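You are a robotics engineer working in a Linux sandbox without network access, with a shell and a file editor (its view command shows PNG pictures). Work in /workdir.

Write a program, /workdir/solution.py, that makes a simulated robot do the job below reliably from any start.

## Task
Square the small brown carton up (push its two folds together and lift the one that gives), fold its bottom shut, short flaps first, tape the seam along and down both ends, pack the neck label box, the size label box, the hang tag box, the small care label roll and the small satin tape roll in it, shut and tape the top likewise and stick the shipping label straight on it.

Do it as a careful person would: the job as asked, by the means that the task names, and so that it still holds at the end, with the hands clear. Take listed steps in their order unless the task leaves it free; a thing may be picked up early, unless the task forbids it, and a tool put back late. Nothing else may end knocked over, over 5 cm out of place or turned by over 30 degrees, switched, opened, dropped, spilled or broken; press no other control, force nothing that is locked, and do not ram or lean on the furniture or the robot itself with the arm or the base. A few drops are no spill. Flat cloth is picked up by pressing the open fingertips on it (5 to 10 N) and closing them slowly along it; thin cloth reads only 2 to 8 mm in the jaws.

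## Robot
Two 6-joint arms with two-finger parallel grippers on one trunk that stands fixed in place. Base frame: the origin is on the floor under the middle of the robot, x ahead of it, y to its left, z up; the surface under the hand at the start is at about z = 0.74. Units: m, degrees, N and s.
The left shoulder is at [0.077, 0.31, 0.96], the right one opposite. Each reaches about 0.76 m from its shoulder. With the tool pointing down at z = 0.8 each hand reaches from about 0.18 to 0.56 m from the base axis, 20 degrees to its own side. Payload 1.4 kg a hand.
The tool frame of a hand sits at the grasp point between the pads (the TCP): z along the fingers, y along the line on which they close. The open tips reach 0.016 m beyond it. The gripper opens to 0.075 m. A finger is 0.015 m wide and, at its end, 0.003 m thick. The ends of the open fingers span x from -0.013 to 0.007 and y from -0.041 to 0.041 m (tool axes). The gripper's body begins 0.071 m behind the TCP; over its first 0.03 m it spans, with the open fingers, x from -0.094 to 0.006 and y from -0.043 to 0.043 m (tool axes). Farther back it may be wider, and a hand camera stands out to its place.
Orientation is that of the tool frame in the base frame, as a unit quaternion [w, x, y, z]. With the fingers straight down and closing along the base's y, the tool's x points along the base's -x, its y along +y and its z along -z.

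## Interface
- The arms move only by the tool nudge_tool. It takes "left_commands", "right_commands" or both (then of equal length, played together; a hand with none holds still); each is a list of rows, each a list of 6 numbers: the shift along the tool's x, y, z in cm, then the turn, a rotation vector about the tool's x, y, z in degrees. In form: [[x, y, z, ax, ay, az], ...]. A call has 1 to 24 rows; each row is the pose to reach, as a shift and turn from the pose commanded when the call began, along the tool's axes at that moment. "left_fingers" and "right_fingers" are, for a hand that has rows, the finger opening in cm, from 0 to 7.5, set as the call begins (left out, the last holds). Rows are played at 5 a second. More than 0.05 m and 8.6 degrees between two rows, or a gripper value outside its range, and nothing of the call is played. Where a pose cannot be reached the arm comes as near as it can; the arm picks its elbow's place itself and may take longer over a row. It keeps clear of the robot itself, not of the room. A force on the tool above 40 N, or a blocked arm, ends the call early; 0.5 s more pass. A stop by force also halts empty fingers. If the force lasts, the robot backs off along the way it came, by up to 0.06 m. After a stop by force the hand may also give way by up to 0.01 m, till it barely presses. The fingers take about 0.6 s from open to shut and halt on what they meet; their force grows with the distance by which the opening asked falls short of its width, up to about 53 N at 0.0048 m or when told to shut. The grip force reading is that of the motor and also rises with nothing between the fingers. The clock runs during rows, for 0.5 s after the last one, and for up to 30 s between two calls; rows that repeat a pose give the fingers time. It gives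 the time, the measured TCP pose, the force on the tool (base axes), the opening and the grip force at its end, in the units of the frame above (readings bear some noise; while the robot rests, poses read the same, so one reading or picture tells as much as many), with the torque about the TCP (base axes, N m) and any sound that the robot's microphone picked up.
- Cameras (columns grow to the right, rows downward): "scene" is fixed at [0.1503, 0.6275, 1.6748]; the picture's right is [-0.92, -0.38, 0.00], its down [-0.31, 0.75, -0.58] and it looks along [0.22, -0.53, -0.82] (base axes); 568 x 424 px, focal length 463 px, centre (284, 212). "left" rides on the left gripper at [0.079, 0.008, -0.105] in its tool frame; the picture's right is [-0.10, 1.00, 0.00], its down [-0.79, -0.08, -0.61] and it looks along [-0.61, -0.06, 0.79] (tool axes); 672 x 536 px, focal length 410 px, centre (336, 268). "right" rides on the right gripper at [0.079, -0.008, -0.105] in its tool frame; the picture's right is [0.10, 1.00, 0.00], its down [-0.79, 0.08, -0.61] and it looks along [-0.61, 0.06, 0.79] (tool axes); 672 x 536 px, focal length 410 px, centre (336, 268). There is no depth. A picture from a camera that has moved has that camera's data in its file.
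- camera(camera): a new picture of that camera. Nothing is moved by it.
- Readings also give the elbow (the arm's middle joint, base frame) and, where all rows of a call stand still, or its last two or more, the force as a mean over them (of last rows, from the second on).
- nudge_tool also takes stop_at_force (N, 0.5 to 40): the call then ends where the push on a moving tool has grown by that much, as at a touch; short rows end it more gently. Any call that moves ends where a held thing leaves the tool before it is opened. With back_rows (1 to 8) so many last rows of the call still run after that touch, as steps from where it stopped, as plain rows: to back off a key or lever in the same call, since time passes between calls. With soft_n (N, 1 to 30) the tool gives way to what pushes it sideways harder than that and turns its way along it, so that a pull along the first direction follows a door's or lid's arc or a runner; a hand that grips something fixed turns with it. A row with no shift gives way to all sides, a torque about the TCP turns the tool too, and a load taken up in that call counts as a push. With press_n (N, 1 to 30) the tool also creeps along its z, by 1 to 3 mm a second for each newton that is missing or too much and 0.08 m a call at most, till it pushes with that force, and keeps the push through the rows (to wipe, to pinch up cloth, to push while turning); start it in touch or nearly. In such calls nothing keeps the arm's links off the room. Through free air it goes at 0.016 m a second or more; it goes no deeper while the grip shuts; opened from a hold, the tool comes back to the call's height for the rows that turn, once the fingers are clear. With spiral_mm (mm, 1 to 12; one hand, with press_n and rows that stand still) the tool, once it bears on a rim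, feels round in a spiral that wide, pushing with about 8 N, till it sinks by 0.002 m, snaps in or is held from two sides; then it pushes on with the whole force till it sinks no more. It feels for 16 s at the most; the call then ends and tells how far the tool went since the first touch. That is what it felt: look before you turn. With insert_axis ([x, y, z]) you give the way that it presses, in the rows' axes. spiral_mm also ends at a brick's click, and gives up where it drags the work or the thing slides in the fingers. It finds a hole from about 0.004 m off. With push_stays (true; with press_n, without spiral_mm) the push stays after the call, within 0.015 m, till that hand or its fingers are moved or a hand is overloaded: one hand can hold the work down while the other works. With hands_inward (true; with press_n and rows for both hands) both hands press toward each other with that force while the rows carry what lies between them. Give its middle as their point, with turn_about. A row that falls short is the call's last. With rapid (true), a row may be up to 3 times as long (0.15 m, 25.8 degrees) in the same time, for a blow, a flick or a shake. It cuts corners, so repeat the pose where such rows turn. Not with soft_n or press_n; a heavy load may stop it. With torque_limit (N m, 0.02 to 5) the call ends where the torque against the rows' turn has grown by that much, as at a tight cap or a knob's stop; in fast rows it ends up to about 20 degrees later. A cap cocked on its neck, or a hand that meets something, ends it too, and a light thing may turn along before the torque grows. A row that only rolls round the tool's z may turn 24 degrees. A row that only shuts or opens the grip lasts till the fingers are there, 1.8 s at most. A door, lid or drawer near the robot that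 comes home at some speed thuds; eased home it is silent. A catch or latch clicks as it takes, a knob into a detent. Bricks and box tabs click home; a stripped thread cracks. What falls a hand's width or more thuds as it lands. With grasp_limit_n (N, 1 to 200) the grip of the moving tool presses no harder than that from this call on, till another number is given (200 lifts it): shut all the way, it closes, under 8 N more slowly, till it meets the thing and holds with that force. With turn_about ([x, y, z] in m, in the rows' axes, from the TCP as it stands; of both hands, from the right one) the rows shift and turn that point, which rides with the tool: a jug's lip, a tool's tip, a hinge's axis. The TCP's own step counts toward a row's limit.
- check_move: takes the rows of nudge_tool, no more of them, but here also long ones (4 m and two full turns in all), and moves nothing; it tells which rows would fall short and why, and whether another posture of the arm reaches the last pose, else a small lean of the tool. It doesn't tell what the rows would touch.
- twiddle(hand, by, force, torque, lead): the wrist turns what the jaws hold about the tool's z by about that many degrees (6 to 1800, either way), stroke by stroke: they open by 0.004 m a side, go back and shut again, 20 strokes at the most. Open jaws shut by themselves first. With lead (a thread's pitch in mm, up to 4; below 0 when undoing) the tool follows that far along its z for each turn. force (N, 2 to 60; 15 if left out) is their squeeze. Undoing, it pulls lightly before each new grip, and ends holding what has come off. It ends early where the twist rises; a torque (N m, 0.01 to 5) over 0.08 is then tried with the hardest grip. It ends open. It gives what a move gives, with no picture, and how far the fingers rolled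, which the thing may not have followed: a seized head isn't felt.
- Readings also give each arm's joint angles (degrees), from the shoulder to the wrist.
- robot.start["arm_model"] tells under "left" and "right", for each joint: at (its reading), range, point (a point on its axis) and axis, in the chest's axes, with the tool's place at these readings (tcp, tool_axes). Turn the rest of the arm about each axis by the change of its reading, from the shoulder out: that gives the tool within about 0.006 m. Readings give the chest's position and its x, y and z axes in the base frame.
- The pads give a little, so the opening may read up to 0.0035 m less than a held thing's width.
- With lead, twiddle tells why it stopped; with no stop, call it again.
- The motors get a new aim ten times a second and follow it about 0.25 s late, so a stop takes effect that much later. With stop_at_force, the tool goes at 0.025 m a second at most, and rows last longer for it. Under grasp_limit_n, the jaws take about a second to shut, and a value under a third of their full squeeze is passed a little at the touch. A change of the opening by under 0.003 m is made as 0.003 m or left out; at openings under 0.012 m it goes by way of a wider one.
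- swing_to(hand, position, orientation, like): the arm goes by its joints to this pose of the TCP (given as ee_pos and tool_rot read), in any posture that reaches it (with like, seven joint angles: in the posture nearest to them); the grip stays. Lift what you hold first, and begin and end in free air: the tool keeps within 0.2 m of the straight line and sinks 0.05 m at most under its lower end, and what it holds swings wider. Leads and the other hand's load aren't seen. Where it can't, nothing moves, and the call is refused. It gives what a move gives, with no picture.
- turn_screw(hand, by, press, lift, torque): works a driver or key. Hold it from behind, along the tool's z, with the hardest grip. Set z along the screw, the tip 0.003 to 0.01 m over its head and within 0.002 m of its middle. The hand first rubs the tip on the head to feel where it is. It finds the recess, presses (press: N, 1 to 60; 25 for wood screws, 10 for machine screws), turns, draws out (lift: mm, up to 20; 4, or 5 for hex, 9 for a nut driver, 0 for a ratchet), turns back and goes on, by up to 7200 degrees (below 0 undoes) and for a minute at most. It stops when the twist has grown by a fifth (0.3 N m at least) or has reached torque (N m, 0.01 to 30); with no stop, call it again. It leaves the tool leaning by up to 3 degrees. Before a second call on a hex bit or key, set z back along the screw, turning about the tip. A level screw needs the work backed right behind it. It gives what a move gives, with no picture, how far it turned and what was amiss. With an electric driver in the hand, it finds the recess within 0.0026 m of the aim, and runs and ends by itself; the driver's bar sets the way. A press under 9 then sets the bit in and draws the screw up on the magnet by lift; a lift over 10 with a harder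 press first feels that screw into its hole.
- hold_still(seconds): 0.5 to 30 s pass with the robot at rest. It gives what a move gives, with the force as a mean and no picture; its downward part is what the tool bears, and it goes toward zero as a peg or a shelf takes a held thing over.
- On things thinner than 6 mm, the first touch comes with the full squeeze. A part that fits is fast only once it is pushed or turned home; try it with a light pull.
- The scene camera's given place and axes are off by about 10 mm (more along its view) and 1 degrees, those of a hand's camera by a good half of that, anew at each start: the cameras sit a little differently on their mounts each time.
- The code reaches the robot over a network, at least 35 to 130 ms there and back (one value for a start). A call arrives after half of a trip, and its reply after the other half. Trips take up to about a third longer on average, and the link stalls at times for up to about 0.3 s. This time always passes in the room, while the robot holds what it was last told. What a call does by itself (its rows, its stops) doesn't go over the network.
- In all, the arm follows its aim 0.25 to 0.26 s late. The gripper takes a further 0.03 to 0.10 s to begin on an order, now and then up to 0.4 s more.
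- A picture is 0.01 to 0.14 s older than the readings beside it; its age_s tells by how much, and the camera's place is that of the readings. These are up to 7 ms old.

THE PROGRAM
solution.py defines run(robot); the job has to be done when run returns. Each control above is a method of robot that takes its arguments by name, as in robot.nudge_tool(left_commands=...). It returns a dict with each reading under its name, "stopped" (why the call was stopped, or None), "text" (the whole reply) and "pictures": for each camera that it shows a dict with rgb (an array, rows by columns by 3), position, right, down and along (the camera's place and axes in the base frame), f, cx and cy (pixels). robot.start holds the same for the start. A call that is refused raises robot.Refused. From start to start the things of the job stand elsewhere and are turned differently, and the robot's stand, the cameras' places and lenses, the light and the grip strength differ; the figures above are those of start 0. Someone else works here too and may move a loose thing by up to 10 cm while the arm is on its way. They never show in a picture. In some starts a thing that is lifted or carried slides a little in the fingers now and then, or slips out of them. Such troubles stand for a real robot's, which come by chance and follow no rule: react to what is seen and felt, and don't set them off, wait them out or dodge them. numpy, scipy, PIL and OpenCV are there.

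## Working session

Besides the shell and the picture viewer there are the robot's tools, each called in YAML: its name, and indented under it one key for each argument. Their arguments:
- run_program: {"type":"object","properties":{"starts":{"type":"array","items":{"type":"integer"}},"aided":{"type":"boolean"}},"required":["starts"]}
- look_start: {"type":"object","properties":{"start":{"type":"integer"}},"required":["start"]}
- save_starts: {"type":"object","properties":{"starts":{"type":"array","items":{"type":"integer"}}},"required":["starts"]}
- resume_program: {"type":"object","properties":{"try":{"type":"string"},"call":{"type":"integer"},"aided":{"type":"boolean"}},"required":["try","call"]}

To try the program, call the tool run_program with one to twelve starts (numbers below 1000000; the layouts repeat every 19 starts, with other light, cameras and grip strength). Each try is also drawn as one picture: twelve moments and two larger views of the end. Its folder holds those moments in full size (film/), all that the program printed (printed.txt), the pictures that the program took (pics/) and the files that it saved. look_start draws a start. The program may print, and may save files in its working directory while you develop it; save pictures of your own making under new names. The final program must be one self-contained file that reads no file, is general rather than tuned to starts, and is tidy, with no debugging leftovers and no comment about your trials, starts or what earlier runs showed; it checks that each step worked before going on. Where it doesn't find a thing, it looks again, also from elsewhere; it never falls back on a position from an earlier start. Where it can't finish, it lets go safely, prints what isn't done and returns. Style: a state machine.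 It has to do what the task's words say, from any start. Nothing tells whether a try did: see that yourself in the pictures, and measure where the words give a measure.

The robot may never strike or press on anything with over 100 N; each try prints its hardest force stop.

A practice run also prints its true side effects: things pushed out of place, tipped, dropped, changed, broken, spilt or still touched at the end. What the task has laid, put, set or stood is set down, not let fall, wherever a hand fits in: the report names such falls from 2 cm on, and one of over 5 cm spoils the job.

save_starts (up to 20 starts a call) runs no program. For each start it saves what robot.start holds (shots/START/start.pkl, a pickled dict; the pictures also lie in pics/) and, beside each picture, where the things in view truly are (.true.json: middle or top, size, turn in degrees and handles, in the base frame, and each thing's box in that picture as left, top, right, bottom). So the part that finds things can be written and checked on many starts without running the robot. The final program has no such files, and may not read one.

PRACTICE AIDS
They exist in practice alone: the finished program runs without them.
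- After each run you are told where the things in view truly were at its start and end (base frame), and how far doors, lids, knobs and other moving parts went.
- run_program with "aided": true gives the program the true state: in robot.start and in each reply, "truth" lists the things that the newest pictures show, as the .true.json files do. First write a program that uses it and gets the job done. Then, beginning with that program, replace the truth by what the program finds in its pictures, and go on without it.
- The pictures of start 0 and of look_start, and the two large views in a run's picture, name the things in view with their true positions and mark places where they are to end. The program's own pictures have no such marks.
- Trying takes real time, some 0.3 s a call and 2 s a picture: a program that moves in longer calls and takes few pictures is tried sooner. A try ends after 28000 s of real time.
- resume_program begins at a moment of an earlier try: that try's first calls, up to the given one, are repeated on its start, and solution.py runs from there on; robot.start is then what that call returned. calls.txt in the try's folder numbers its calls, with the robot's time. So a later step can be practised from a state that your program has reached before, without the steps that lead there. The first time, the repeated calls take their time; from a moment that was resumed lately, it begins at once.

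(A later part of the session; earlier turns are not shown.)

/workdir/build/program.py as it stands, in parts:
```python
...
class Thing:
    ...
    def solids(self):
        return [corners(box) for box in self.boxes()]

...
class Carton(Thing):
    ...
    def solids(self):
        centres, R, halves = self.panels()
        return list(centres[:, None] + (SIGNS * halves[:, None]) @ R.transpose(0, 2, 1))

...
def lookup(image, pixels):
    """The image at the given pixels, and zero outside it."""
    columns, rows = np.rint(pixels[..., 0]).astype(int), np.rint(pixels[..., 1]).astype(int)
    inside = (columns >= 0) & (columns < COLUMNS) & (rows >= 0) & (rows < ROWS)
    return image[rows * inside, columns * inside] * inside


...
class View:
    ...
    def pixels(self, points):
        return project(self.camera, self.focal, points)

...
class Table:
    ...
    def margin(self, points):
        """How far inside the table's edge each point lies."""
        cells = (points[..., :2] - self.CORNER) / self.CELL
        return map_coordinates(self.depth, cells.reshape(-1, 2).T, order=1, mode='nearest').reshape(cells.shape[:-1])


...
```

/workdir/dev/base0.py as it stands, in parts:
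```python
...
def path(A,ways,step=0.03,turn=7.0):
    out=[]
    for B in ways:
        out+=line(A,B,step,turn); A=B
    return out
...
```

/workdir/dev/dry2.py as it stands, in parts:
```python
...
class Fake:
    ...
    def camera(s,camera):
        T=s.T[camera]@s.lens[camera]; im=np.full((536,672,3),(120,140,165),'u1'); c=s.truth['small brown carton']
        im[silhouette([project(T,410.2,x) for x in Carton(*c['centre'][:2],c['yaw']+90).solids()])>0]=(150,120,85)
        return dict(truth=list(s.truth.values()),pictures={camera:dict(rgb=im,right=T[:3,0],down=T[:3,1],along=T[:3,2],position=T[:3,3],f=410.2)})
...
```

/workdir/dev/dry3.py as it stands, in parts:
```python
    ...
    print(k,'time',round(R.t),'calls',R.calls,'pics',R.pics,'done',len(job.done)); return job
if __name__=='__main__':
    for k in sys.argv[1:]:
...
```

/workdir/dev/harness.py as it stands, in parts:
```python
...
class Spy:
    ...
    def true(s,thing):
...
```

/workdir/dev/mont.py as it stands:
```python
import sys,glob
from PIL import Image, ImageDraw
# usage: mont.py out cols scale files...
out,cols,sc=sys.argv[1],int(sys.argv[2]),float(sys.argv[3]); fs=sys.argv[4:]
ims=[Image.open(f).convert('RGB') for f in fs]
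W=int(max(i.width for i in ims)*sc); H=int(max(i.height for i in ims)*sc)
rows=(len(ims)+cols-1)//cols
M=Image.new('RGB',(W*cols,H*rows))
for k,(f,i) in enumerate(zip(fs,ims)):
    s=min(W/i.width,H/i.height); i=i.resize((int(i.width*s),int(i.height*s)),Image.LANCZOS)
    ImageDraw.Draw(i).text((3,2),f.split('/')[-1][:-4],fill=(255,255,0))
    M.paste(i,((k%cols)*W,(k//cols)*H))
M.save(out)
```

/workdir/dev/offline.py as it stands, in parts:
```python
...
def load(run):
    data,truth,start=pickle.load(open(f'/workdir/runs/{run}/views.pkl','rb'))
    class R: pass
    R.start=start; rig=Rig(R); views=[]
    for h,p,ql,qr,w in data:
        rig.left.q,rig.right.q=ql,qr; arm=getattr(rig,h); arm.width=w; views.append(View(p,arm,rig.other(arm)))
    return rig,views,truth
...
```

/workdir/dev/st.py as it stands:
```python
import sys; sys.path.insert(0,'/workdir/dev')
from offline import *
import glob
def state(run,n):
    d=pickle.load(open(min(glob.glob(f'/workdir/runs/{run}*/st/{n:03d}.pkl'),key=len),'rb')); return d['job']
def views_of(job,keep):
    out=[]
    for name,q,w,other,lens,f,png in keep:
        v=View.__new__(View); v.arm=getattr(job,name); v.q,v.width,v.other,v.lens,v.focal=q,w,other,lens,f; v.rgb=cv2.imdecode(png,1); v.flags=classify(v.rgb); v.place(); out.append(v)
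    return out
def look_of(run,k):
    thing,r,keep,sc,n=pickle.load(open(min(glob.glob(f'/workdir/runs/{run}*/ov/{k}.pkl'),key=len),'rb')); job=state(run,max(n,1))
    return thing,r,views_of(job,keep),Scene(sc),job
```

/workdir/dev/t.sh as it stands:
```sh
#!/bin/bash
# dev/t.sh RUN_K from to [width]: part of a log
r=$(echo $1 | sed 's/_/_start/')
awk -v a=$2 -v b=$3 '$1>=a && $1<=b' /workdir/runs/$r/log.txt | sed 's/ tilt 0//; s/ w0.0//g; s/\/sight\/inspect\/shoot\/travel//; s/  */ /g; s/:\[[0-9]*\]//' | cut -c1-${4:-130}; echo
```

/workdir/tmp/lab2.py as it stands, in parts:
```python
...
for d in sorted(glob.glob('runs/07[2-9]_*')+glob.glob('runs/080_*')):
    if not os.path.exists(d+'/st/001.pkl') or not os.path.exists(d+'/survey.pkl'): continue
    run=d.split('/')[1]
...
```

```bash
cd /workdir && dev/t.sh 090_6 204 275 210; echo ------; dev/t.sh 090_7 370 410 220
```

```text
204 395 fit q0.93 carton (412,26) 48.5 inverted w87 n89 f90 r90 l90 | err (-1,2,-1) 1 tilt 90 l90 f90 b87 W87 r90 [ov28]
204 395 STATE 23 start_tape
205 398 start_tape/look R lag(-0,1,-2) | err (-1,3,-1) 1 tilt 90 l90 f90 b87 W87 r90
206 398 fit q0.88 tape gun (309,-481) 44.8 | err (10,6) z769 0 [ov29]
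208 406 start_tape/approach/travel R lag(-1,0,-1) | err (-1,3,-1) 1 tilt 90 l90 f90 b87 W87 r90
209 406 fit q0.82 tape gun (310,-482) 44.5 | err (9,7) z769 1 [ov30]
210 407 start_tape/grip R lag(-5,5,-2) F[1, 0, 3] w49.9 | err (-1,3,-1) 1 tilt 90 l90 f90 b87 W87 r90
211 410 start_tape/grip R lag(-0,1,-1) F[1, 0, 3] w21.9 | err (-1,3,-1) 1 tilt 90 l90 f90 b87 W87 r90
213 411 start_tape/take_up R lag(4,-2,-0) F[0, 1, -8] w21.9 | err (-1,3,-1) 1 tilt 90 l90 f90 b87 W87 r90
215 418 start_tape/travel R lag(-3,2,-9) | err (-0,3,-1) 1 tilt 90 l90 f90 b87 W87 r90
216 418 gun_shift 0 pic 56
217 420 TEXT heard: rip
217 420 start_tape/<genexpr>/catch_tape/roll R lag(-0,-0,-6) F[12, -4, -5] w21.9 | err (-0,3,-1) 1 tilt 90 l90 f90 b87 W87 r90
218 421 TEXT heard: rip
218 421 start_tape/<genexpr>/catch_tape/roll R lag(-0,-0,-8) F[5, -4, -10] w21.9 | err (-0,3,-1) 1 tilt 90 l90 f90 b87 W87 r90
218 421 STATE 24 run_tape
219 423 run_tape/roll R lag(1,3,-1) F[1, -2, -9] w21.9 | err (-0,3,-1) 1 tilt 90 l90 f90 b87 W87 r90
220 426 TEXT heard: rip, rip
220 426 run_tape/roll R lag(-5,5,-2) F[7, 3, 2] w21.9 | err (-0,3,-1) 1 tilt 90 l90 f90 b90 W87 r90
221 427 run_tape/lift L lag(2,-2,5) F[-1, 0, -3] | err (-0,3,-1) 1 tilt 90 l90 f90 b90 W87 r90
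222 431 run_tape/pin/travel L lag(-3,-0,-2) | err (-1,3,-1) 1 tilt 90 l90 W87 b90 f90 r90
223 432 run_tape/pin L lag(1,-3,5) F[0, 1, 4] | err (-1,3,-1) 1 tilt 90 l90 W87 b90 f90
224 434 run_tape/pin L lag(-0,-3,-1) F[0, 1, 17] | err (-1,3,-1) 1 tilt 90 l90 W87 b90 f90
225 439 TEXT heard: rip, rip, rip
225 439 run_tape/roll R lag(2,-4,-5) F[1, -9, -2] w21.9 | err (-1,2,-1) 1 tilt 90 l90 W87 b90 f90
226 441 TEXT heard: rip
226 441 run_tape/roll R lag(-0,1,3) F[-5, 11, -5] w21.9 | err (-1,2,-1) 1 tilt 90 l90 W87 b90 f90
227 443 TEXT heard: rip
227 443 run_tape/roll R lag(-1,0,1) F[-4, 5, 1] w21.9 | err (-1,2,-1) 1 tilt 90 l90 W87 b90 f90
228 444 run_tape/roll R lag(-1,-1,3) F[0, -9, -2] w21.9 | err (-1,2,-1) 1 tilt 90 l90 W87 b90 f90
229 446 run_tape/lift L lag(-3,-4,4) F[0, -1, -4] | err (-1,2,-1) 1 tilt 90 l90 W87 b90 f90 r90
230 449 run_tape/travel L lag(3,1,-0) | err (-1,2,-1) 1 tilt 90 W87 l90 f90 b90
231 455 TEXT heard: snap
232 460 TEXT stopped in row 21 (right hand): the arm was blocked; the commanded pose is now the measured one
234 462 run_tape/put_back/put/travel R lag(0,0,0) | err (-1,2,-1) 1 tilt 90 W87 l90 b90
234 462 PRINT run_tape: a move was stopped (stopped in row 21 (right hand): the arm was blocked; the commanded pose is now the measured one)
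235 465 let_go/put_back/put/travel R lag(-0,-0,-1) | err (-1,2,-1) 1 tilt 90 W87 l90 b90
236 466 let_go/put_back/put R lag(0,4,2) F[3, 2, 2] w21.9 | err (-1,2,-1) 1 tilt 90 W87 l90 b90
237 467 let_go/put_back/put/release R lag(1,3,0) F[0, 0, 4] w21.9 | err (-1,2,-1) 1 tilt 90 W87 l90 b90
238 468 let_go/put_back/put/release R lag(-4,3,-4) F[-1, 0, 2] w45.9 | err (-1,2,-1) 1 tilt 90 W87 l90 b90
239 470 let_go/put_back/put/lift R lag(2,-4,-0) F[-1, 1, -4] w45.9 | err (-1,2,-1) 1 tilt 90 W87 l90 b90
240 471 let_go L lag(0,0,0) F[0, 0, 0] w15.0 R lag(1,-2,0) F[2, -1, -3] w60.9 | err (-1,2,-1) 1 tilt 90 W87 l90 b90
241 472 let_go/lift L lag(4,2,-1) F[-4, -3, -4] w15.0 | err (-1,2,-1) 1 tilt 90 W87 l90 b90
242 473 let_go/lift R lag(2,-4,0) F[0, 0, -4] w60.9 | err (-1,2,-1) 1 tilt 90 W87 l90 b90
242 473 STATE 25 review_flaps
243 479 review_flaps/look L lag(-0,-1,-1) R lag(1,1,-2) | err (-1,2,-1) 1 tilt 90 r90 l90 f90 b90 W87
245 479 fit q0.88 carton (410,28) 48.7 inverted w87 n91 f83 r90 l90 | err (2,-0,-1) 0 tilt 90 r90 l90 f90 b90 W87 [ov31]
246 485 review_flaps/slide/travel L lag(-0,2,-2) R lag(-1,2,-4) | err (2,-0,-1) 0 tilt 90 r90 l90 W87 b90 f90
247 487 review_flaps/slide L lag(-6,3,-3) F[-7, 3, -2] w49.9 R lag(0,-2,-3) F[11, 6, 2] w49.9 | err (-2,-1,-1) -2 tilt 90 r90 l90 W87 b90 f90
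248 488 review_flaps/slide L lag(-3,4,-2) F[-8, 2, -1] w50.1 R lag(-1,-1,-3) F[15, 6, 2] w49.9 | err (-2,1,-1) -2 tilt 90 r90 l90 W87 b90 f90
249 489 review_flaps/slide L lag(-1,2,-1) F[-8, 3, -2] w50.1 R lag(-1,-2,-2) F[13, 7, 2] w49.9 | err (-2,-0,-1) -2 tilt 90 r90 l90 W87 b90 f90
250 490 review_flaps/slide L lag(2,-3,1) F[0, 1, -4] w49.9 R lag(5,2,3) F[-14, -5, -4] w49.9 | err (-2,-0,-1) -2 tilt 90 l90 r90 W87 b90 f90
251 494 review_flaps/slide/look L lag(-0,1,-3) R lag(0,1,-0) | err (-2,-0,-1) -2 tilt 90 l90 W87 b90 f90 r90
253 494 fit q0.89 carton (408,17) 40.8 inverted w87 n91 f83 r90 l90 | err (1,1,-1) 0 tilt 90 l90 W87 b90 f90 r90 [ov32]
253 494 STATE 26 start_tape
254 498 start_tape/look R lag(-2,-0,-2) | err (1,1,-1) 0 tilt 90 l90 W87 b90 f90 r90
255 498 fit q0.88 tape gun (313,-476) 45.0 | err (10,5) z769 0 [ov33]
257 505 start_tape/approach/travel R lag(1,0,0) L lag(-1,2,-1) | err (1,1,-1) 0 tilt 90 W87 l90 b90
258 505 fit q0.76 tape gun (315,-476) 44.9 | err (8,5) z769 0 [ov34]
259 507 start_tape/grip R lag(-6,7,1) F[-2, -1, 7] w49.6 | err (1,1,-1) 0 tilt 90 W87 l90 b90
260 509 start_tape/grip R lag(-1,2,-0) F[-1, -2, 5] w21.9 | err (1,1,-1) 0 tilt 90 W87 l90 b90
262 510 start_tape/take_up R lag(6,0,1) F[-2, 0, -8] w24.9 | err (1,1,-1) 0 tilt 90 W87 l90 b90
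264 516 start_tape/travel R lag(-2,3,-9) | err (1,1,-1) 0 tilt 90 r90 b90 f90 l90
265 520 start_tape/pin/travel L lag(-2,0,-5) | err (1,1,-1) 0 tilt 90 l90 W87 b90 f90 r90
266 521 start_tape/pin L lag(2,-4,5) F[0, 0, 5] | err (1,1,-1) 0 tilt 90 l90 W87 b90 f90
267 523 start_tape/pin L lag(3,-3,1) F[1, 0, 17] | err (1,1,-1) 0 tilt 90 l90 W87 b90 f90
268 523 gun_shift 68 pic 64
268 523 PRINT the tape gun has slid in the fingers
270 529 start_tape/put_back/put/travel R lag(2,-0,0) | err (1,1,-1) 0 tilt 90 l90 W87 b90 f90
271 530 start_tape/put_back/put R lag(15,7,11) F[0, -1, 5] w22.1 | err (1,1,-1) 0 tilt 90 l90 W87 b90 f90
272 531 start_tape/put_back/put/release R lag(14,6,5) F[2, -1, 5] w22.1 | err (1,1,-1) 0 tilt 90 l90 W87 b90 f90
273 533 start_tape/put_back/put/release R lag(-3,-0,-4) F[0, 0, 2] w45.9 | err (1,1,-1) 0 tilt 90 l90 W87 b90 f90
274 534 start_tape/put_back/put/lift R lag(2,-4,0) F[-1, 0, -4] w45.9 | err (1,1,-1) 0 tilt 90 l90 W87 b90 f90
275 538 start_tape/look R lag(-1,2,-4) | err (1,1,-1) 0 tilt 90 l90 W87 b90 r90 f90

------
371 740 fold_near_flap/begin_fold/travel L lag(-0,3,-2) | err (3,1,-0) 1 tilt 90 r90 f90 b0 l90
372 741 fold_near_flap/begin_fold L lag(-1,-0,-1) F[-6, 2, 0] | err (3,1,-0) 1 tilt 90 r90 b0 f90 l90
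373 743 fold_near_flap/press L lag(-4,1,-0) F[-10, 2, 6] | err (3,1,-0) 1 tilt 90 r90 b41 f90 l90 W88
374 745 fold_near_flap/press L lag(-0,-2,-4) F[-7, 1, 8] | err (3,1,-0) 1 tilt 90 r90 l90 b90 f90 W88
375 746 fold_near_flap L lag(-1,-2,-5) F[-6, 1, 12] R lag(-1,3,1) F[-1, 1, -4] | err (3,1,-0) 1 tilt 90 l90 r90 b90 f86 W88
376 750 fold_near_flap/look R lag(-1,-2,-3) | err (3,1,-0) 1 tilt 90 l90 b90 f86 W88 r90
377 750 fit q0.96 carton (435,-21) 47.1 upright w93 n87 f87 r90 l90 | err (3,1,-0) 1 tilt 90 l90 b90 f86 W88 r90 [ov49]
377 750 STATE 44 start_tape
378 753 start_tape/look R lag(1,0,-1) | err (3,1,-0) 1 tilt 90 l90 b90 f86 W88 r90
379 753 fit q0.88 tape gun (418,-475) 49.2 | [ov50]
380 756 start_tape/approach/travel R lag(-4,0,-2) | err (3,1,-0) 1 tilt 90 l90 b90 f86 W88 r90
381 756 fit q0.82 tape gun (418,-474) 49.2 | err (3,4) z769 -1 [ov51]
382 757 start_tape/grip R lag(-6,3,-1) F[-1, -2, 3] w50.1 | err (3,1,-0) 1 tilt 90 l90 b90 f86 W88 r90
383 758 TEXT stopped in row 1 (right hand): the force on the tool passed its limit at 40 N (the readings are from after the stop); the commanded pose is now the measured one
385 760 start_tape/grip R lag(0,0,0) F[-1, 1, 0] w21.9 | err (3,1,-0) 1 tilt 90 l90 b85 f83 W88 r90
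385 760 PRINT start_tape: a move was stopped (stopped in row 1 (right hand): the force on the tool passed its limit at 40 N (the readings are from after the stop); the commanded pose is now the measured one)
386 761 let_go L lag(2,-4,4) F[3, 0, 2] w15.0 R lag(-1,1,0) F[0, -1, 0] w36.9 | err (-0,3,-0) 1 tilt 90 l90 b84 f82 W88 r90
387 762 let_go/lift L lag(1,-1,-0) F[0, 0, -4] w15.0 | err (-0,3,-0) 1 tilt 90 b56 l89 f53 W88 r89
388 764 let_go/lift R lag(4,-2,-2) F[-1, 0, -4] w36.9 | err (-0,3,-0) 1 tilt 90 b55 l89 f53 W88 r89
389 765 let_go/lift R lag(4,-2,0) F[-1, 1, -3] w36.9 | err (-0,3,-0) 1 tilt 90 b55 l89 f53 W88 r89
389 765 STATE 45 review_flaps
390 769 review_flaps/look L lag(-0,0,-6) R lag(-1,2,-2) | err (-0,3,-0) 1 tilt 90 f53 l89 W88 b53 r89
392 769 fit q0.75 carton (432,-18) 47.8 upright w92 n90 f81 r90 l90 | err (4,-1,-0) -0 tilt 90 f53 l89 W88 b53 r89 [ov52]
392 769 STATE 46 start_tape
393 772 start_tape/look R lag(-3,2,-0) | err (4,-1,-0) -0 tilt 90 f53 l89 W88 b53 r89
394 772 fit q0.88 tape gun (418,-472) 49.5 | err (2,6) z769 0 [ov53]
395 777 start_tape/approach/travel R lag(-1,-1,-3) L lag(1,2,4) | err (4,-1,-0) -0 tilt 90 W88 l89 r89
396 777 fit q0.79 tape gun (417,-471) 49.6 | err (4,4) z769 0 [ov54]
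397 779 start_tape/grip R lag(-5,4,-1) F[-1, -1, 4] w49.8 | err (4,-1,-0) -0 tilt 90 W88 l89 r89
398 781 start_tape/grip R lag(0,0,0) F[1, 0, 5] w21.9 | err (4,-1,-0) -0 tilt 90 W88 l89
400 782 start_tape/take_up R lag(4,-1,-4) F[-1, 1, -8] w21.9 | err (4,-1,-0) -0 tilt 90 W88 l89 r89
402 789 start_tape/travel R lag(1,1,-5) | err (4,-1,-0) -0 tilt 90 r89 b53 f53 l89
403 792 start_tape/pin/travel L lag(-1,2,-4) | err (2,-2,-0) 1 tilt 90 l89 W88 f53 b53 r89
404 793 start_tape/pin L lag(6,-2,4) F[1, 2, 5] | err (-5,-4,-0) 4 tilt 90 l89 f54 W88 b53 r89
405 794 start_tape/pin L lag(-42,22,-64) F[1, 0, 3] | err (-13,-6,-0) 7 tilt 90 W88 l89 f53 b53
406 794 gun_shift 0 pic 93
407 797 start_tape/<genexpr>/catch_tape/roll R lag(-13,17,-10) F[8, -2, -8] w21.9 | err (-47,11,-0) 6 tilt 90 W88 l89 f53 r89
408 798 start_tape/<genexpr>/catch_tape/roll R lag(-16,18,-20) F[0, -2, -10] w21.9 | err (-55,15,-0) 5 tilt 90 W88 l89 f53 b53
408 798 PRINT start_tape: the tape gun has snagged
410 805 let_go/put_back/put/travel R lag(2,-1,1) | err (-55,15,-0) 5 tilt 90 W88 l89 f53 b53
```

View /workdir/runs/090_start6/film.png

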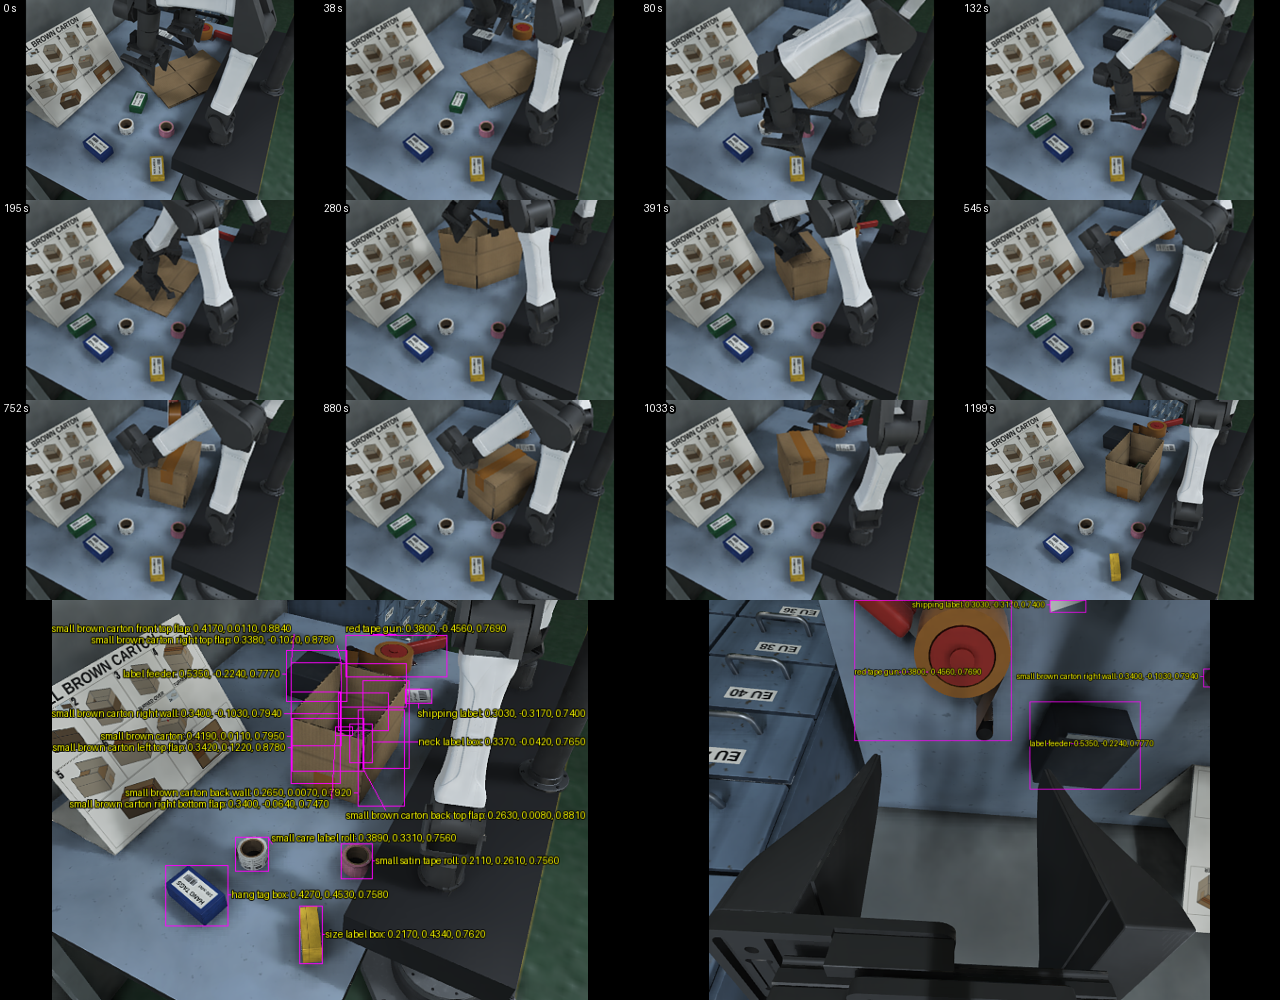

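```bash
cd /workdir && cat -n src/c_planning.py; sed -n 1,60p src/b_arm.py
```

```text
     1	
     2	# ---------------------------------------------------------------------------------------- moving in free air
     3	
     4	FIXTURES = [block((-0.2, -0.9, 0.64), (1.1, 0.9, TABLE)), *TRUNK]
     5	JOINT_REACH = rad(vec(0.45, 0.45, 0.35, 0.25, 0.22, 0.1))
     6	
     7	
     8	class Body:
     9	    """An arm in some postures: where it truly is, and where the robot's controller reckons it to be.
    10	
    11	    The controller knows nothing of the calibration, and goes by the commands, which lead by the pushes.
    12	    """
    13	
    14	    def __init__(self, arm, Q, width=None, held=None, pushes=None):
    15	        Q = np.atleast_2d(Q)
    16	        self.arm, self.width, self.true = arm, width, arm.balls(Q, width, held)
    17	        self.commands = Q if pushes is None else np.array([arm.lead(q, 0, push) for q, push in zip(Q, pushes)])
    18	        self.reckoned = arm.cover(self.commands, width)
    19	
    20	    def gap_to(self, other):
    21	        return np.minimum(ball_gaps(*self.true, *other.true), ball_gaps(*self.reckoned, *other.reckoned))
    22	
    23	    def gaps(self, boxes, other):
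    24	        return np.c_[box_gaps(*self.true, boxes), self.arm.own_gap(self.commands, self.width), self.gap_to(other)]
    25	
    26	
    27	def at_rest(arm):
    28	    return Body(arm, arm.aim, pushes=[arm.push])
    29	
    30	
    31	@dataclass
    32	class Reach:
    33	    """Some poses that an arm must take in a step, and the gap that it should then keep to things."""
    34	    arm: Arm
    35	    poses: list
    36	    width: float = 0.0
    37	    held: object = None
    38	    gap: float = 0.015
    39	
    40	    def clearance(self, boxes):
    41	        Q = self.arm.postures(self.poses)[0]
    42	        return min(box_gaps(*self.arm.balls(Q, self.width, self.held), TRUNK + boxes).min() / self.gap,
    43	                   self.arm.own_gap(Q, self.width).min() / 0.012)
    44	
    45	    def ease(self, boxes):
    46	        """1 if the arm has room to spare in its joints and to the boxes, below 0 if it cannot take the poses."""
    47	        room = self.arm.room(self.poses) / 6
    48	        return room if room < 0 else min(1.0, room, self.clearance(boxes))
    49	
    50	    def points(self):
    51	        centres, radii = self.arm.balls(self.arm.postures(self.poses)[0], self.width, self.held)
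    52	        return (centres[:, :, None] + radii[:, None, None] * SPHERE).reshape(-1, 3)
    53	
    54	
    55	def easiest(options, merit, cost=lambda option: 0.0):
    56	    """The option whose merit, which is 1 at most, exceeds its cost by most; and that merit."""
    57	    best, record = None, -np.inf
    58	    for option in sorted(options, key=cost):
    59	        if 1 - cost(option) <= record:
    60	            break
    61	        value = merit(option) - cost(option)
    62	        if value > record:
    63	            best, record = option, value
    64	    return best, record + cost(best)
    65	
    66	
    67	def finely(way, step=0.012):
    68	    out = [way[0]]
    69	    for a, b in zip(way, way[1:]):
    70	        out += steps(a, b, np.abs(b - a).max() * step / (np.linalg.norm((b - a) * JOINT_REACH) + 1e-9) + 1e-9)
    71	    return np.array(out)
    72	
    73	
    74	class Planner:
    75	    """Finds a way in joint space that keeps off the boxes and the other arm, by two random trees.
    76	
    77	    If a table is given, what the hand holds is kept over it.
    78	    """
    79	
    80	    def __init__(self, arm, end, width, boxes, other, margin, table):
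    81	        self.arm, self.start, self.end, self.width, self.boxes, self.other = arm, arm.aim, end, width, boxes, other
    82	        self.table = table if arm.held is not None else None
    83	        self.margins = margin * np.r_[1, [0.6] * len(TRUNK), [1] * len(boxes[len(FIXTURES):]), 0.6, 1, 1]
    84	        self.end_gaps, self.end_centres = self.gaps(np.array([self.start, end]))
    85	        self.random = np.random.default_rng(1)
    86	
    87	    def gaps(self, Q):
    88	        body = Body(self.arm, Q, self.width)
    89	        inside = np.ones(len(Q))
    90	        if self.table:
    91	            held = body.true[0][:, len(hand_balls(0.0)):][:, :len(self.arm.held)]
    92	            inside = self.table.margin(held.mean(1)) / 2
    93	        return np.c_[body.gaps(self.boxes, self.other), inside], body.true[0]
    94	
    95	    def free(self, a, b):
    96	        """The full margin is asked for only as the way gets clear of its two ends."""
    97	        gaps, centres = self.gaps(finely([a, b]))
    98	        away = np.linalg.norm(centres[:, None] - self.end_centres, axis=3).max(2)
    99	        allowed = (self.end_gaps - 0.003 + 8 * self.margins * away[:, :, None]).min(1)
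   100	        return np.all(gaps >= np.minimum(self.margins, allowed))
   101	
   102	    def grow(self, tree, q, limit):
   103	        nodes, parents = tree
   104	        i = int(np.argmin(np.linalg.norm((np.array(nodes) - q) * JOINT_REACH, axis=1)))
   105	        for _ in range(limit):
   106	            length = np.linalg.norm((q - nodes[i]) * JOINT_REACH)
   107	            new = q if length < 0.06 else nodes[i] + (q - nodes[i]) * 0.06 / length
   108	            if not self.free(nodes[i], new):
   109	                return False
   110	            nodes.append(new)
   111	            parents.append(i)
   112	            i = len(nodes) - 1
   113	            if new is q:
   114	                break
   115	        return True
   116	
   117	    def way(self):
   118	        if self.free(self.start, self.end):
   119	            return [self.start, self.end]
   120	        spread = vec(35, 45, 45, 50, 45, 60)
   121	        low = np.maximum(JOINT_LOW + vec(3, 3, 26, 3, 3, 3), np.minimum(self.start, self.end) - spread)
   122	        high = np.minimum(JOINT_HIGH - 3, np.maximum(self.start, self.end) + spread)
   123	        trees = [([self.start], [-1]), ([self.end], [-1])]
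   124	        for k in range(1200):
   125	            one, other = trees[k % 2], trees[1 - k % 2]
   126	            if self.grow(one, self.random.uniform(low, high), 2) and self.grow(other, one[0][-1], 99):
   127	                return self.shortened(self.branch(trees[0])[::-1] + self.branch(trees[1])[1:])
   128	        return None
   129	
   130	    @staticmethod
   131	    def branch(tree):
   132	        i, out = len(tree[0]) - 1, []
   133	        while i >= 0:
   134	            out.append(tree[0][i])
   135	            i = tree[1][i]
   136	        return out
   137	
   138	    def shortened(self, way):
   139	        for _ in range(40):
   140	            i, j = sorted(self.random.uniform(0, len(way) - 1, 2))
   141	            if int(i) < int(j):
   142	                a, b = (way[int(t)] + (way[int(t) + 1] - way[int(t)]) * (t % 1) for t in (i, j))
   143	                if self.free(a, b):
   144	                    way = way[:int(i) + 1] + [a, b] + way[int(j) + 1:]
   145	        return way
   146	
   147	
   148	def paced(arm, way):
   149	    """Joint rows along a way, as far apart as a row allows and slower at the end."""
   150	    Q = finely(way, 0.004)
   151	    R, p = arm.chain(Q)[:2]
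   152	    turns = deg(np.arccos(np.clip((np.einsum('nij,nij->n', R[1:], R[:-1]) - 1) / 2, -1, 1)))
   153	    strides = np.max([np.linalg.norm(np.diff(p, axis=0), axis=1) / 0.042, turns / 7.6,
   154	                      np.abs(np.diff(Q, axis=0)).max(1) / 9], 0)
   155	    t = np.r_[0, np.cumsum(strides + 1e-9)]
   156	    count = math.ceil(t[-1] + 0.6)
   157	    times = np.minimum(np.arange(1, count + 1) / (count - 0.6), 1) * t[-1]
   158	    return list(np.column_stack([np.interp(times, t, Q[:, j]) for j in range(6)]))
   159	
   160	
   161	def padded(rows, count):
   162	    return list(rows) + [rows[-1]] * (count - len(rows))
   163	

# -------------------------------------------------------------------------------------------------- arms

JOINT_LOW = vec(-148, -88, 2, -88, 2, -118)
JOINT_HIGH = vec(173, 118, 175, 88, 178, 118)
STIFFNESS = vec(80, 80, 80, 10, 10, 10)
SHOULDER_OUT, UPPER_ARM, FOREARM, WRIST_LINK, HAND_LENGTH, HAND_OFFSET = 0.02, 0.264, 0.2522, 0.0726, 0.16774, 0.04397
ELBOW_BEND = 13.77
LEAST_BEND = 18  # with a straighter elbow the joints' friction reads as a great force on the tool
OPEN = 0.075
TRUNK = [block((-0.167, -0.45, 0.79), (0.167, 0.45, 0.86)), block((-0.07, -0.025, 0.85), (-0.02, 0.025, 1.55)),
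         *(block((0.015, y - 0.045, 0.85), (0.105, y + 0.045, 0.98)) for y in (0.3, -0.3))]
LEAN_ANGLES = np.repeat((1, 2, 3, 4.5, 6, 8, 10, 12), len(SPHERE))
LEANS = turned(np.tile(SPHERE, (8, 1)) * LEAN_ANGLES[:, None])


@dataclass
class Motion:
    """What one arm does in a call: joint rows, the wrench it exerts in each, and a finger opening."""
    arm: 'Arm'
    rows: list
    push: object = None
    grip: float = None


class Arm:
    """Kinematics, calibration and command state of one arm.

    The joints are soft springs with dry friction, so each command leads its aim by the friction and by
    the deflection that the wanted push and the load will cause.
    """

    def __init__(self, name):
        self.name = name
        self.side = 1 if name == 'left' else -1
        self.root = vec(0.06, 0.3 * self.side, 0.96)
        self.offset, self.base, self.mount, self.calibrated = np.zeros(6), np.eye(4), np.eye(4), False
        self.lens, self.focal = np.eye(4), 1.0
        self.q, self.width = np.zeros(6), OPEN
        self.command, self.aim, self.heading, self.push = np.eye(4), np.zeros(6), np.zeros(6), np.zeros(6)
        self.load, self.held, self.wariness = None, None, 0.0

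    def chain(self, Q):
        """Uncalibrated tool axes, tool point, joint points and link directions for many postures."""
        q = np.atleast_2d(Q)
        out = np.stack([cos(q[:, 0]), -self.side * sin(q[:, 0]), 0 * q[:, 0]], 1)
        across = np.stack([-out[:, 1], out[:, 0], out[:, 2]], 1)

        def tilted(angle):
            return out * sin(angle)[:, None] + EZ * cos(angle)[:, None]

        pitch = q[:, 1:4].sum(1)
        shoulder = self.root + SHOULDER_OUT * out
        elbow = shoulder + UPPER_ARM * tilted(q[:, 1])
        knuckle = elbow + FOREARM * tilted(q[:, 1] + q[:, 2] - ELBOW_BEND)
        ahead, below = tilted(pitch), tilted(pitch + 90)
        wrist = knuckle + WRIST_LINK * ahead
        swing, roll = self.side * (q[:, 4:5] - 90), -self.side * q[:, 5:6]
        z = ahead * cos(swing) + across * sin(swing)
        x = below * cos(roll) + np.cross(z, below) * sin(roll)
```

```bash
cd /workdir && ls shots | tr '\n' ' '; python - <<'E'
import json,glob,collections
names=collections.Counter()
for f in glob.glob('shots/*/pics/*.true.json'):
    d=json.load(open(f))
    L=d if isinstance(d,list) else d.get('things',d)
    for t in L: names[t['name'] if isinstance(t,dict) else t]+=1
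print([ (n,c) for n,c in names.items() if 'carton' not in n])
E
cat -n src/b_arm.py | sed -n 60,210p
```

```text
0 1 10 11 12 13 14 15 16 17 18 2 3 4 5 6 7 8 9 [('neck label box', 54), ('size label box', 57), ('hang tag box', 57), ('small care label roll', 54), ('small satin tape roll', 57), ('shipping label', 57), ('red tape gun', 3), ('label feeder', 3)]
    60	        x = below * cos(roll) + np.cross(z, below) * sin(roll)
    61	        R = np.stack([x, np.cross(z, x), z], 2)
    62	        return R, wrist + HAND_LENGTH * z + HAND_OFFSET * x, (shoulder, elbow, knuckle, wrist), (across, below)
    63	
    64	    def nominal(self, q):
    65	        R, p = self.chain(q)[:2]
    66	        return pose(R[0], p[0])
    67	
    68	    def tool(self, q):
    69	        return self.base @ self.nominal(q + self.offset)
    70	
    71	    @property
    72	    def goal(self):
    73	        return self.tool(self.aim)
    74	
    75	    @property
    76	    def actual(self):
    77	        return self.tool(self.q)
    78	
    79	    @property
    80	    def lag(self):
    81	        """How far the fingertips are from where they are meant to be."""
    82	        return apply(self.actual, FINGERTIP) - apply(self.goal, FINGERTIP)
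    83	
    84	    @property
    85	    def rest(self):
    86	        return pose(down(0, 20), (0.3, 0.42 * self.side, 1.0))
    87	
    88	    def bearing(self, point):
    89	        return azimuth(point[:2] - self.root[:2])
    90	
    91	    def solve(self, R, p):
    92	        """Joint angles for many tool poses, and the room left to the nearest joint limit."""
    93	        R, p = self.base[:3, :3].T @ R, apply(inverse(self.base), p)
    94	        wrist = p - HAND_LENGTH * R[..., 2] - HAND_OFFSET * R[..., 0] - self.root
    95	        x, z = np.broadcast_to(R[..., 0], wrist.shape), np.broadcast_to(R[..., 2], wrist.shape)
    96	        yaw = np.arctan2(wrist[..., 1], wrist[..., 0])
    97	        c, s = np.cos(yaw), np.sin(yaw)
    98	        swing = np.arcsin(np.clip(z[..., 1] * c - z[..., 0] * s, -1, 1))
    99	        pitch = np.arctan2(z[..., 0] * c + z[..., 1] * s, z[..., 2]) % (2 * math.pi)
   100	        far = np.hypot(wrist[..., 0], wrist[..., 1]) - SHOULDER_OUT - WRIST_LINK * np.sin(pitch)
   101	        high = wrist[..., 2] - WRIST_LINK * np.cos(pitch)
   102	        fold = (far ** 2 + high ** 2 - UPPER_ARM ** 2 - FOREARM ** 2) / (2 * UPPER_ARM * FOREARM)
   103	        bend = np.arccos(np.clip(fold, -1, 1))
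   104	        lift = np.arctan2(far, high) - np.arctan2(FOREARM * np.sin(bend), UPPER_ARM + FOREARM * np.cos(bend))
   105	        below = np.stack([c * np.cos(pitch), s * np.cos(pitch), -np.sin(pitch)], -1)
   106	        roll = np.arctan2((x * np.cross(z, below)).sum(-1), (x * below).sum(-1))
   107	        elbow = bend + rad(ELBOW_BEND)
   108	        q = deg(np.stack([-self.side * yaw, lift, elbow, pitch - lift - elbow, math.pi / 2 + self.side * swing,
   109	                          -self.side * roll], -1)) - self.offset
   110	        return q, np.minimum(np.minimum(q - JOINT_LOW, JOINT_HIGH - q).min(-1), deg(bend) - LEAST_BEND)
   111	
   112	    def postures(self, poses):
   113	        T = np.reshape(poses, (-1, 4, 4))
   114	        return self.solve(T[:, :3, :3], T[:, :3, 3])
   115	
   116	    def room(self, poses):
   117	        return self.postures(poses)[1].min()
   118	
   119	    def joints(self, poses):
   120	        """Joint angles for poses; one just out of reach is leant about its fingertips as little as will do."""
   121	        def solved(R, p):
   122	            Q, room = self.solve(R, p)
   123	            return Q, np.minimum(room, self.own_gap(Q) / 0.002 - 2)
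   124	
   125	        T = np.reshape(poses, (-1, 4, 4))
   126	        Q, room = solved(T[:, :3, :3], T[:, :3, 3])
   127	        for k in np.flatnonzero(room < 2):
   128	            R = LEANS @ T[k, :3, :3]
   129	            options, rooms = solved(R, apply(T[k], FINGERTIP) - R @ FINGERTIP)
   130	            best = np.argmax(np.minimum(rooms, 2.5) - LEAN_ANGLES / 20 + rooms / 1000)
   131	            if rooms[best] < -2:
   132	                raise Setback(f'the {self.name} hand cannot reach a pose')
   133	            Q[k] = options[best]
   134	        return Q
   135	
   136	    def lead(self, q, heading, push):
   137	        """The joint angles to command so that the arm comes to rest at q while it exerts the push."""
   138	        R, p, points, (across, below) = self.chain(q + self.offset)
   139	        (shoulder, elbow, knuckle, wrist), z = (point[0] for point in points), R[0, :, 2]
   140	        pivots = np.array([self.root, shoulder, elbow, knuckle, wrist, wrist])
   141	        spins = np.array([-self.side * EZ, *[across[0]] * 3, -self.side * below[0], -self.side * z])
   142	        force, moment = push[:3], push[3:]
   143	        if self.load is not None:
   144	            weight = EZ * 9.81 * self.load[0]
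   145	            force, moment = force + weight, moment + np.cross(R[0] @ self.load[1], weight)
   146	        torque = (spins * (np.cross(p[0] - pivots, force) + moment)).sum(1)
   147	        masses = vec(1.47, 0.98, 0.47, 0.4, 0.6) * 9.81
   148	        centres = np.array([(shoulder + elbow) / 2, (elbow + knuckle) / 2, (knuckle + wrist) / 2,
   149	                            wrist + 0.03 * z, wrist + 0.09 * z])
   150	        out = np.cross(across[0], EZ)
   151	        on_shoulder = abs(masses @ (centres - shoulder) @ out)
   152	        on_knuckle = abs(masses[2:] @ (centres[2:] - knuckle) @ out)
   153	        friction = vec(0.48, 0.38 + 0.11 * on_shoulder, 1.02, 0.72 + 0.26 * on_knuckle, 0.92, 0.76)
   154	        return np.clip(q + friction * heading + deg(torque / STIFFNESS), JOINT_LOW + 0.2, JOINT_HIGH - 0.2)
   155	
   156	    def along(self, poses, push=None, grip=None):
   157	        """A row for each pose. A single push is reached by the last row; a list gives one for each row."""
   158	        return Motion(self, list(self.joints(poses)), push, grip)
   159	
   160	    def to(self, *poses, step=0.015, push=None, grip=None):
   161	        ends = [self.goal, *poses]
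   162	        return self.along([T for A, B in zip(ends, ends[1:]) for T in line(A, B, step)], push, grip)
   163	
   164	    def stay(self, rows=3, push=None, grip=None):
   165	        return Motion(self, [self.aim] * rows, push, grip)
   166	
   167	    def cover(self, Q, width=None, *loads):
   168	        """Centres and radii of balls over the hand, its loads and the links of the uncalibrated arm."""
   169	        R, p, (shoulder, elbow, knuckle, wrist), (across, below) = self.chain(Q)
   170	        hand = hand_balls(round(self.width if width is None else width, 3))
   171	        hand = np.vstack([hand, *(load for load in loads if load is not None)])
   172	        back = np.cross(unit(knuckle - elbow), across)
   173	        links = [(wrist - below * t, 0.032) for t in (0.045, 0.075)] + [((knuckle + wrist) / 2 - 0.038 * below, 0.033)]
   174	        links += [(knuckle + across * t, 0.042) for t in (-0.012, 0.012)]
   175	        links += [(elbow + (knuckle - elbow) * t + back * (0.04 - 0.018 * t), 0.041) for t in np.linspace(0, 0.85, 6)]
   176	        links += [(shoulder + (elbow - shoulder) * t, 0.045) for t in (0.45, 0.65, 0.85, 1)]
   177	        centres = np.concatenate([np.einsum('nij,kj->nki', R, hand[:, :3]) + p[:, None],
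   178	                                  np.stack([centre for centre, _ in links], 1)], 1)
   179	        return centres, np.r_[hand[:, 3], [radius for _, radius in links]]
   180	
   181	    def balls(self, Q, width=None, held=None):
   182	        centres, radii = self.cover(np.atleast_2d(Q) + self.offset, width, self.held, held)
   183	        return apply(self.base, centres), radii
   184	
   185	    def own_gap(self, Q, width=None):
   186	        """The gap from the hand to the trunk and to its own upper arm, as the robot's controller reckons it."""
   187	        centres, radii = self.cover(Q, width)
   188	        shoulder, elbow = self.chain(Q)[2][:2]
   189	        own = np.stack([shoulder + (elbow - shoulder) * t for t in np.linspace(0, 0.5, 6)]
   190	                       + [0 * shoulder + self.root - EZ * depth for depth in (0.04, 0.08)], 1)
   191	        hand = len(hand_balls(0.0)) + 2
   192	        return np.minimum(ball_gaps(centres[:, :hand], radii[:hand], own, vec(*[0.049] * 6, 0.069, 0.069)),
   193	                          box_gaps(centres, radii, TRUNK).min(1)) - self.wariness
   194	
   195	
   196	@functools.lru_cache(None)
   197	def hand_balls(width):
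   198	    """Balls (x, y, z, radius) over the gripper in the tool frame."""
   199	    finger = ((1.5, 1.5, 13, 4.5), (0, 2.5, 5, 6), (-1, 3.5, -5, 7), (-13, 3.5, -5, 7), (-3, 6, -20, 9),
   200	              (-24, 6, -20, 9), (-6, 10, -36, 12), (-36, 10, -36, 12), (-8, 14, -53, 14), (-36, 14, -53, 14),
   201	              (-62, 14, -55, 14), (-84, 14, -58, 13))
   202	    balls = [(x, side * (width * 500 + y), z, r) for x, y, z, r in finger for side in (1, -1)]
   203	    balls += [(x, y, -77, 15) for x in (-83, -58, -32, -7) for y in (-32, -11, 11, 32)]
   204	    balls += [(-44, 0, z, 31) for z in (-112, -135, -158, -180)]
   205	    balls += [(x, 0, -125, 11) for x in (0, 20, 40, 60)] + [(83, 0, -122, 21)]
   206	    return np.array(balls) / 1000
   207	
```

```bash
cd /workdir && ls shots/6/pics; python dev/mont.py tmp/m.png 4 0.7 $(for k in 6 9 1 4 7 0 14 17 2 5 12 16; do ls shots/$k/pics/*scene.png; done)
```

```text
000_left.json
000_left.png
000_left.true.json
000_right.json
000_right.png
000_right.true.json
000_scene.json
000_scene.png
000_scene.true.json
```

View /workdir/tmp/m.png

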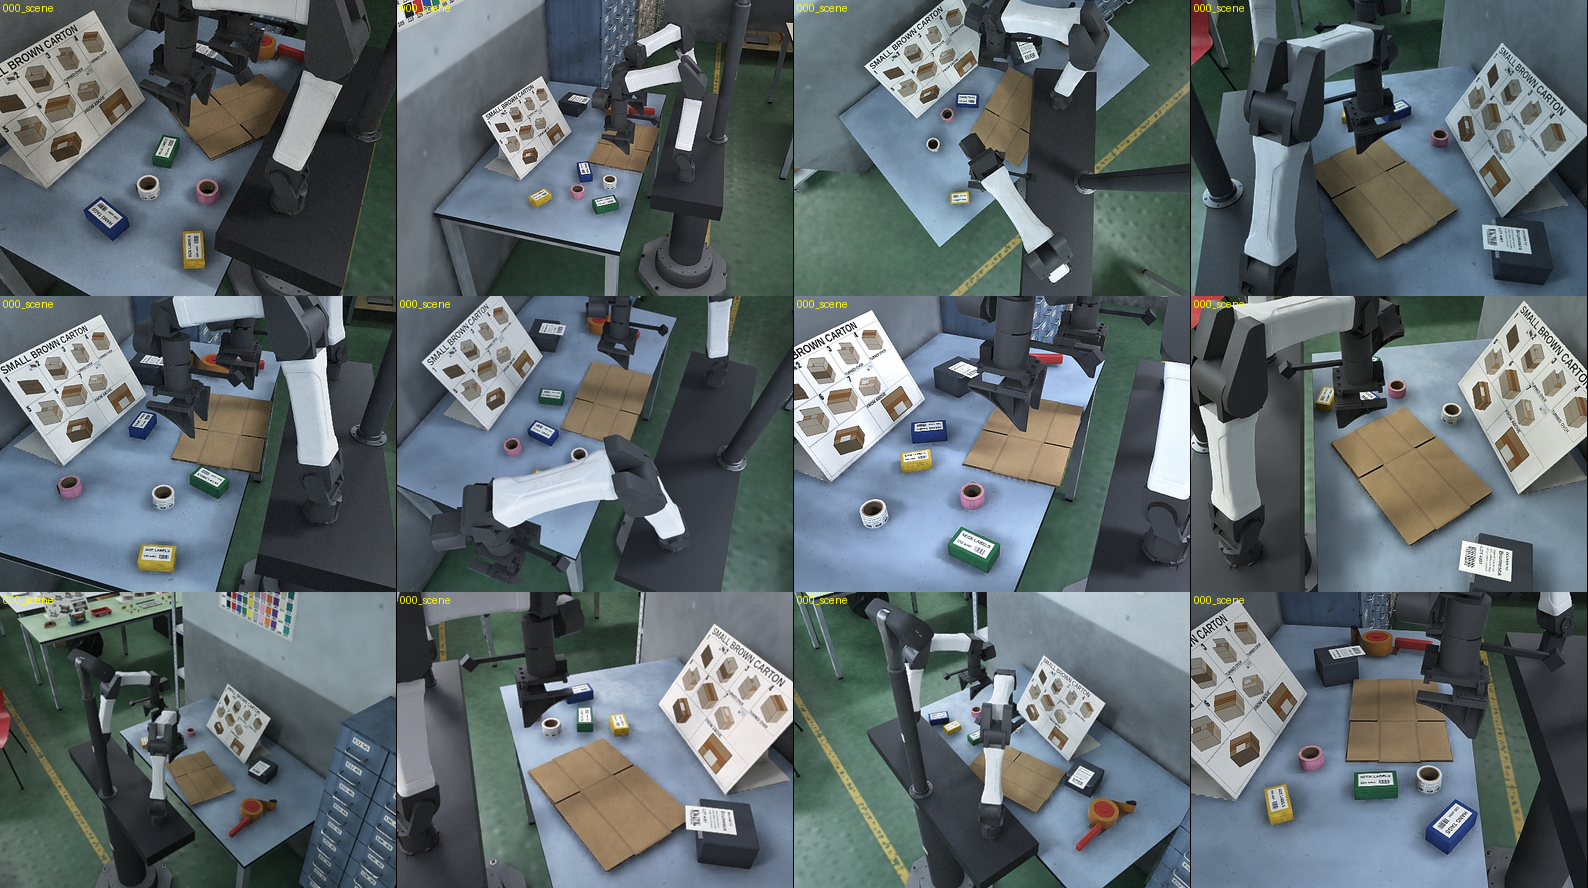

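```bash
cd /workdir && cat > dev/mosaic.py <<'E'
"python dev/mosaic.py RUN.. : top-down mosaics at table height with the table outline"
import sys; sys.path.insert(0,'/workdir/dev')
from st import *
S=400
def px(p): return np.c_[(0.95-np.atleast_2d(p)[:,1])*S,(1.15-np.atleast_2d(p)[:,0])*S]
def survey(run):
    job=state(run,1); d=min(glob.glob(f'/workdir/runs/{run}*'),key=len)
    return job,views_of(job,pickle.load(open(d+'/survey.pkl','rb')))
def mosaic(job,views,table=None):
    r,c=np.mgrid[0:int(1.45*S),0:int(1.95*S)]; P=np.stack([1.15-r/S,.95-c/S,0*r+TABLE],-1)
    ims=[]
    for v in views:
        p=v.pixels(P); ok=lookup(v.clear,p)&(((P-v.camera[:3,3])@v.camera[:3,2])>.05); im=cv2.remap(v.rgb,p[...,0].astype('f4'),p[...,1].astype('f4'),1).astype('f4'); im[~ok]=np.nan; ims.append(im)
    import warnings; warnings.simplefilter('ignore')
    im=np.nan_to_num(np.nanmedian(ims,0)).astype('u1').copy()
    m=((table or job.rig.table).margin(P)>0).astype('u1'); cv2.drawContours(im,cv2.findContours(m,cv2.RETR_LIST,1)[0],-1,(255,255,0),1)
    for t in job.scene.values():
        for s in t.solids(): cv2.polylines(im,[cv2.convexHull(px(s).astype('i4'))],True,(255,0,255),1)
    for x in np.arange(-.2,1.11,.2):
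        for y in np.arange(-.8,.81,.2): cv2.circle(im,tuple(px((x,y))[0].astype(int).tolist()),2,(255,255,255),-1)
    return im
if __name__=='__main__':
    ims=[]
    for a in sys.argv[1:]:
        im=mosaic(*survey(a.replace('_','_start'))); cv2.putText(im,a,(5,20),0,.7,(255,255,0),2); ims.append(cv2.resize(im,None,fx=.66,fy=.66,interpolation=3))
    ims+=[ims[0]*0]*(-len(ims)%3)
    cv2.imwrite('/workdir/tmp/m.png',np.vstack([np.hstack(ims[i:i+3]) for i in range(0,len(ims),3)])[...,::-1])
E
time python dev/mosaic.py 090_6 090_9 090_1 090_0 090_4 090_7 090_8 090_10 080_14
```

```text
real	0m20.733s
user	0m19.485s
sys	0m1.821s
```

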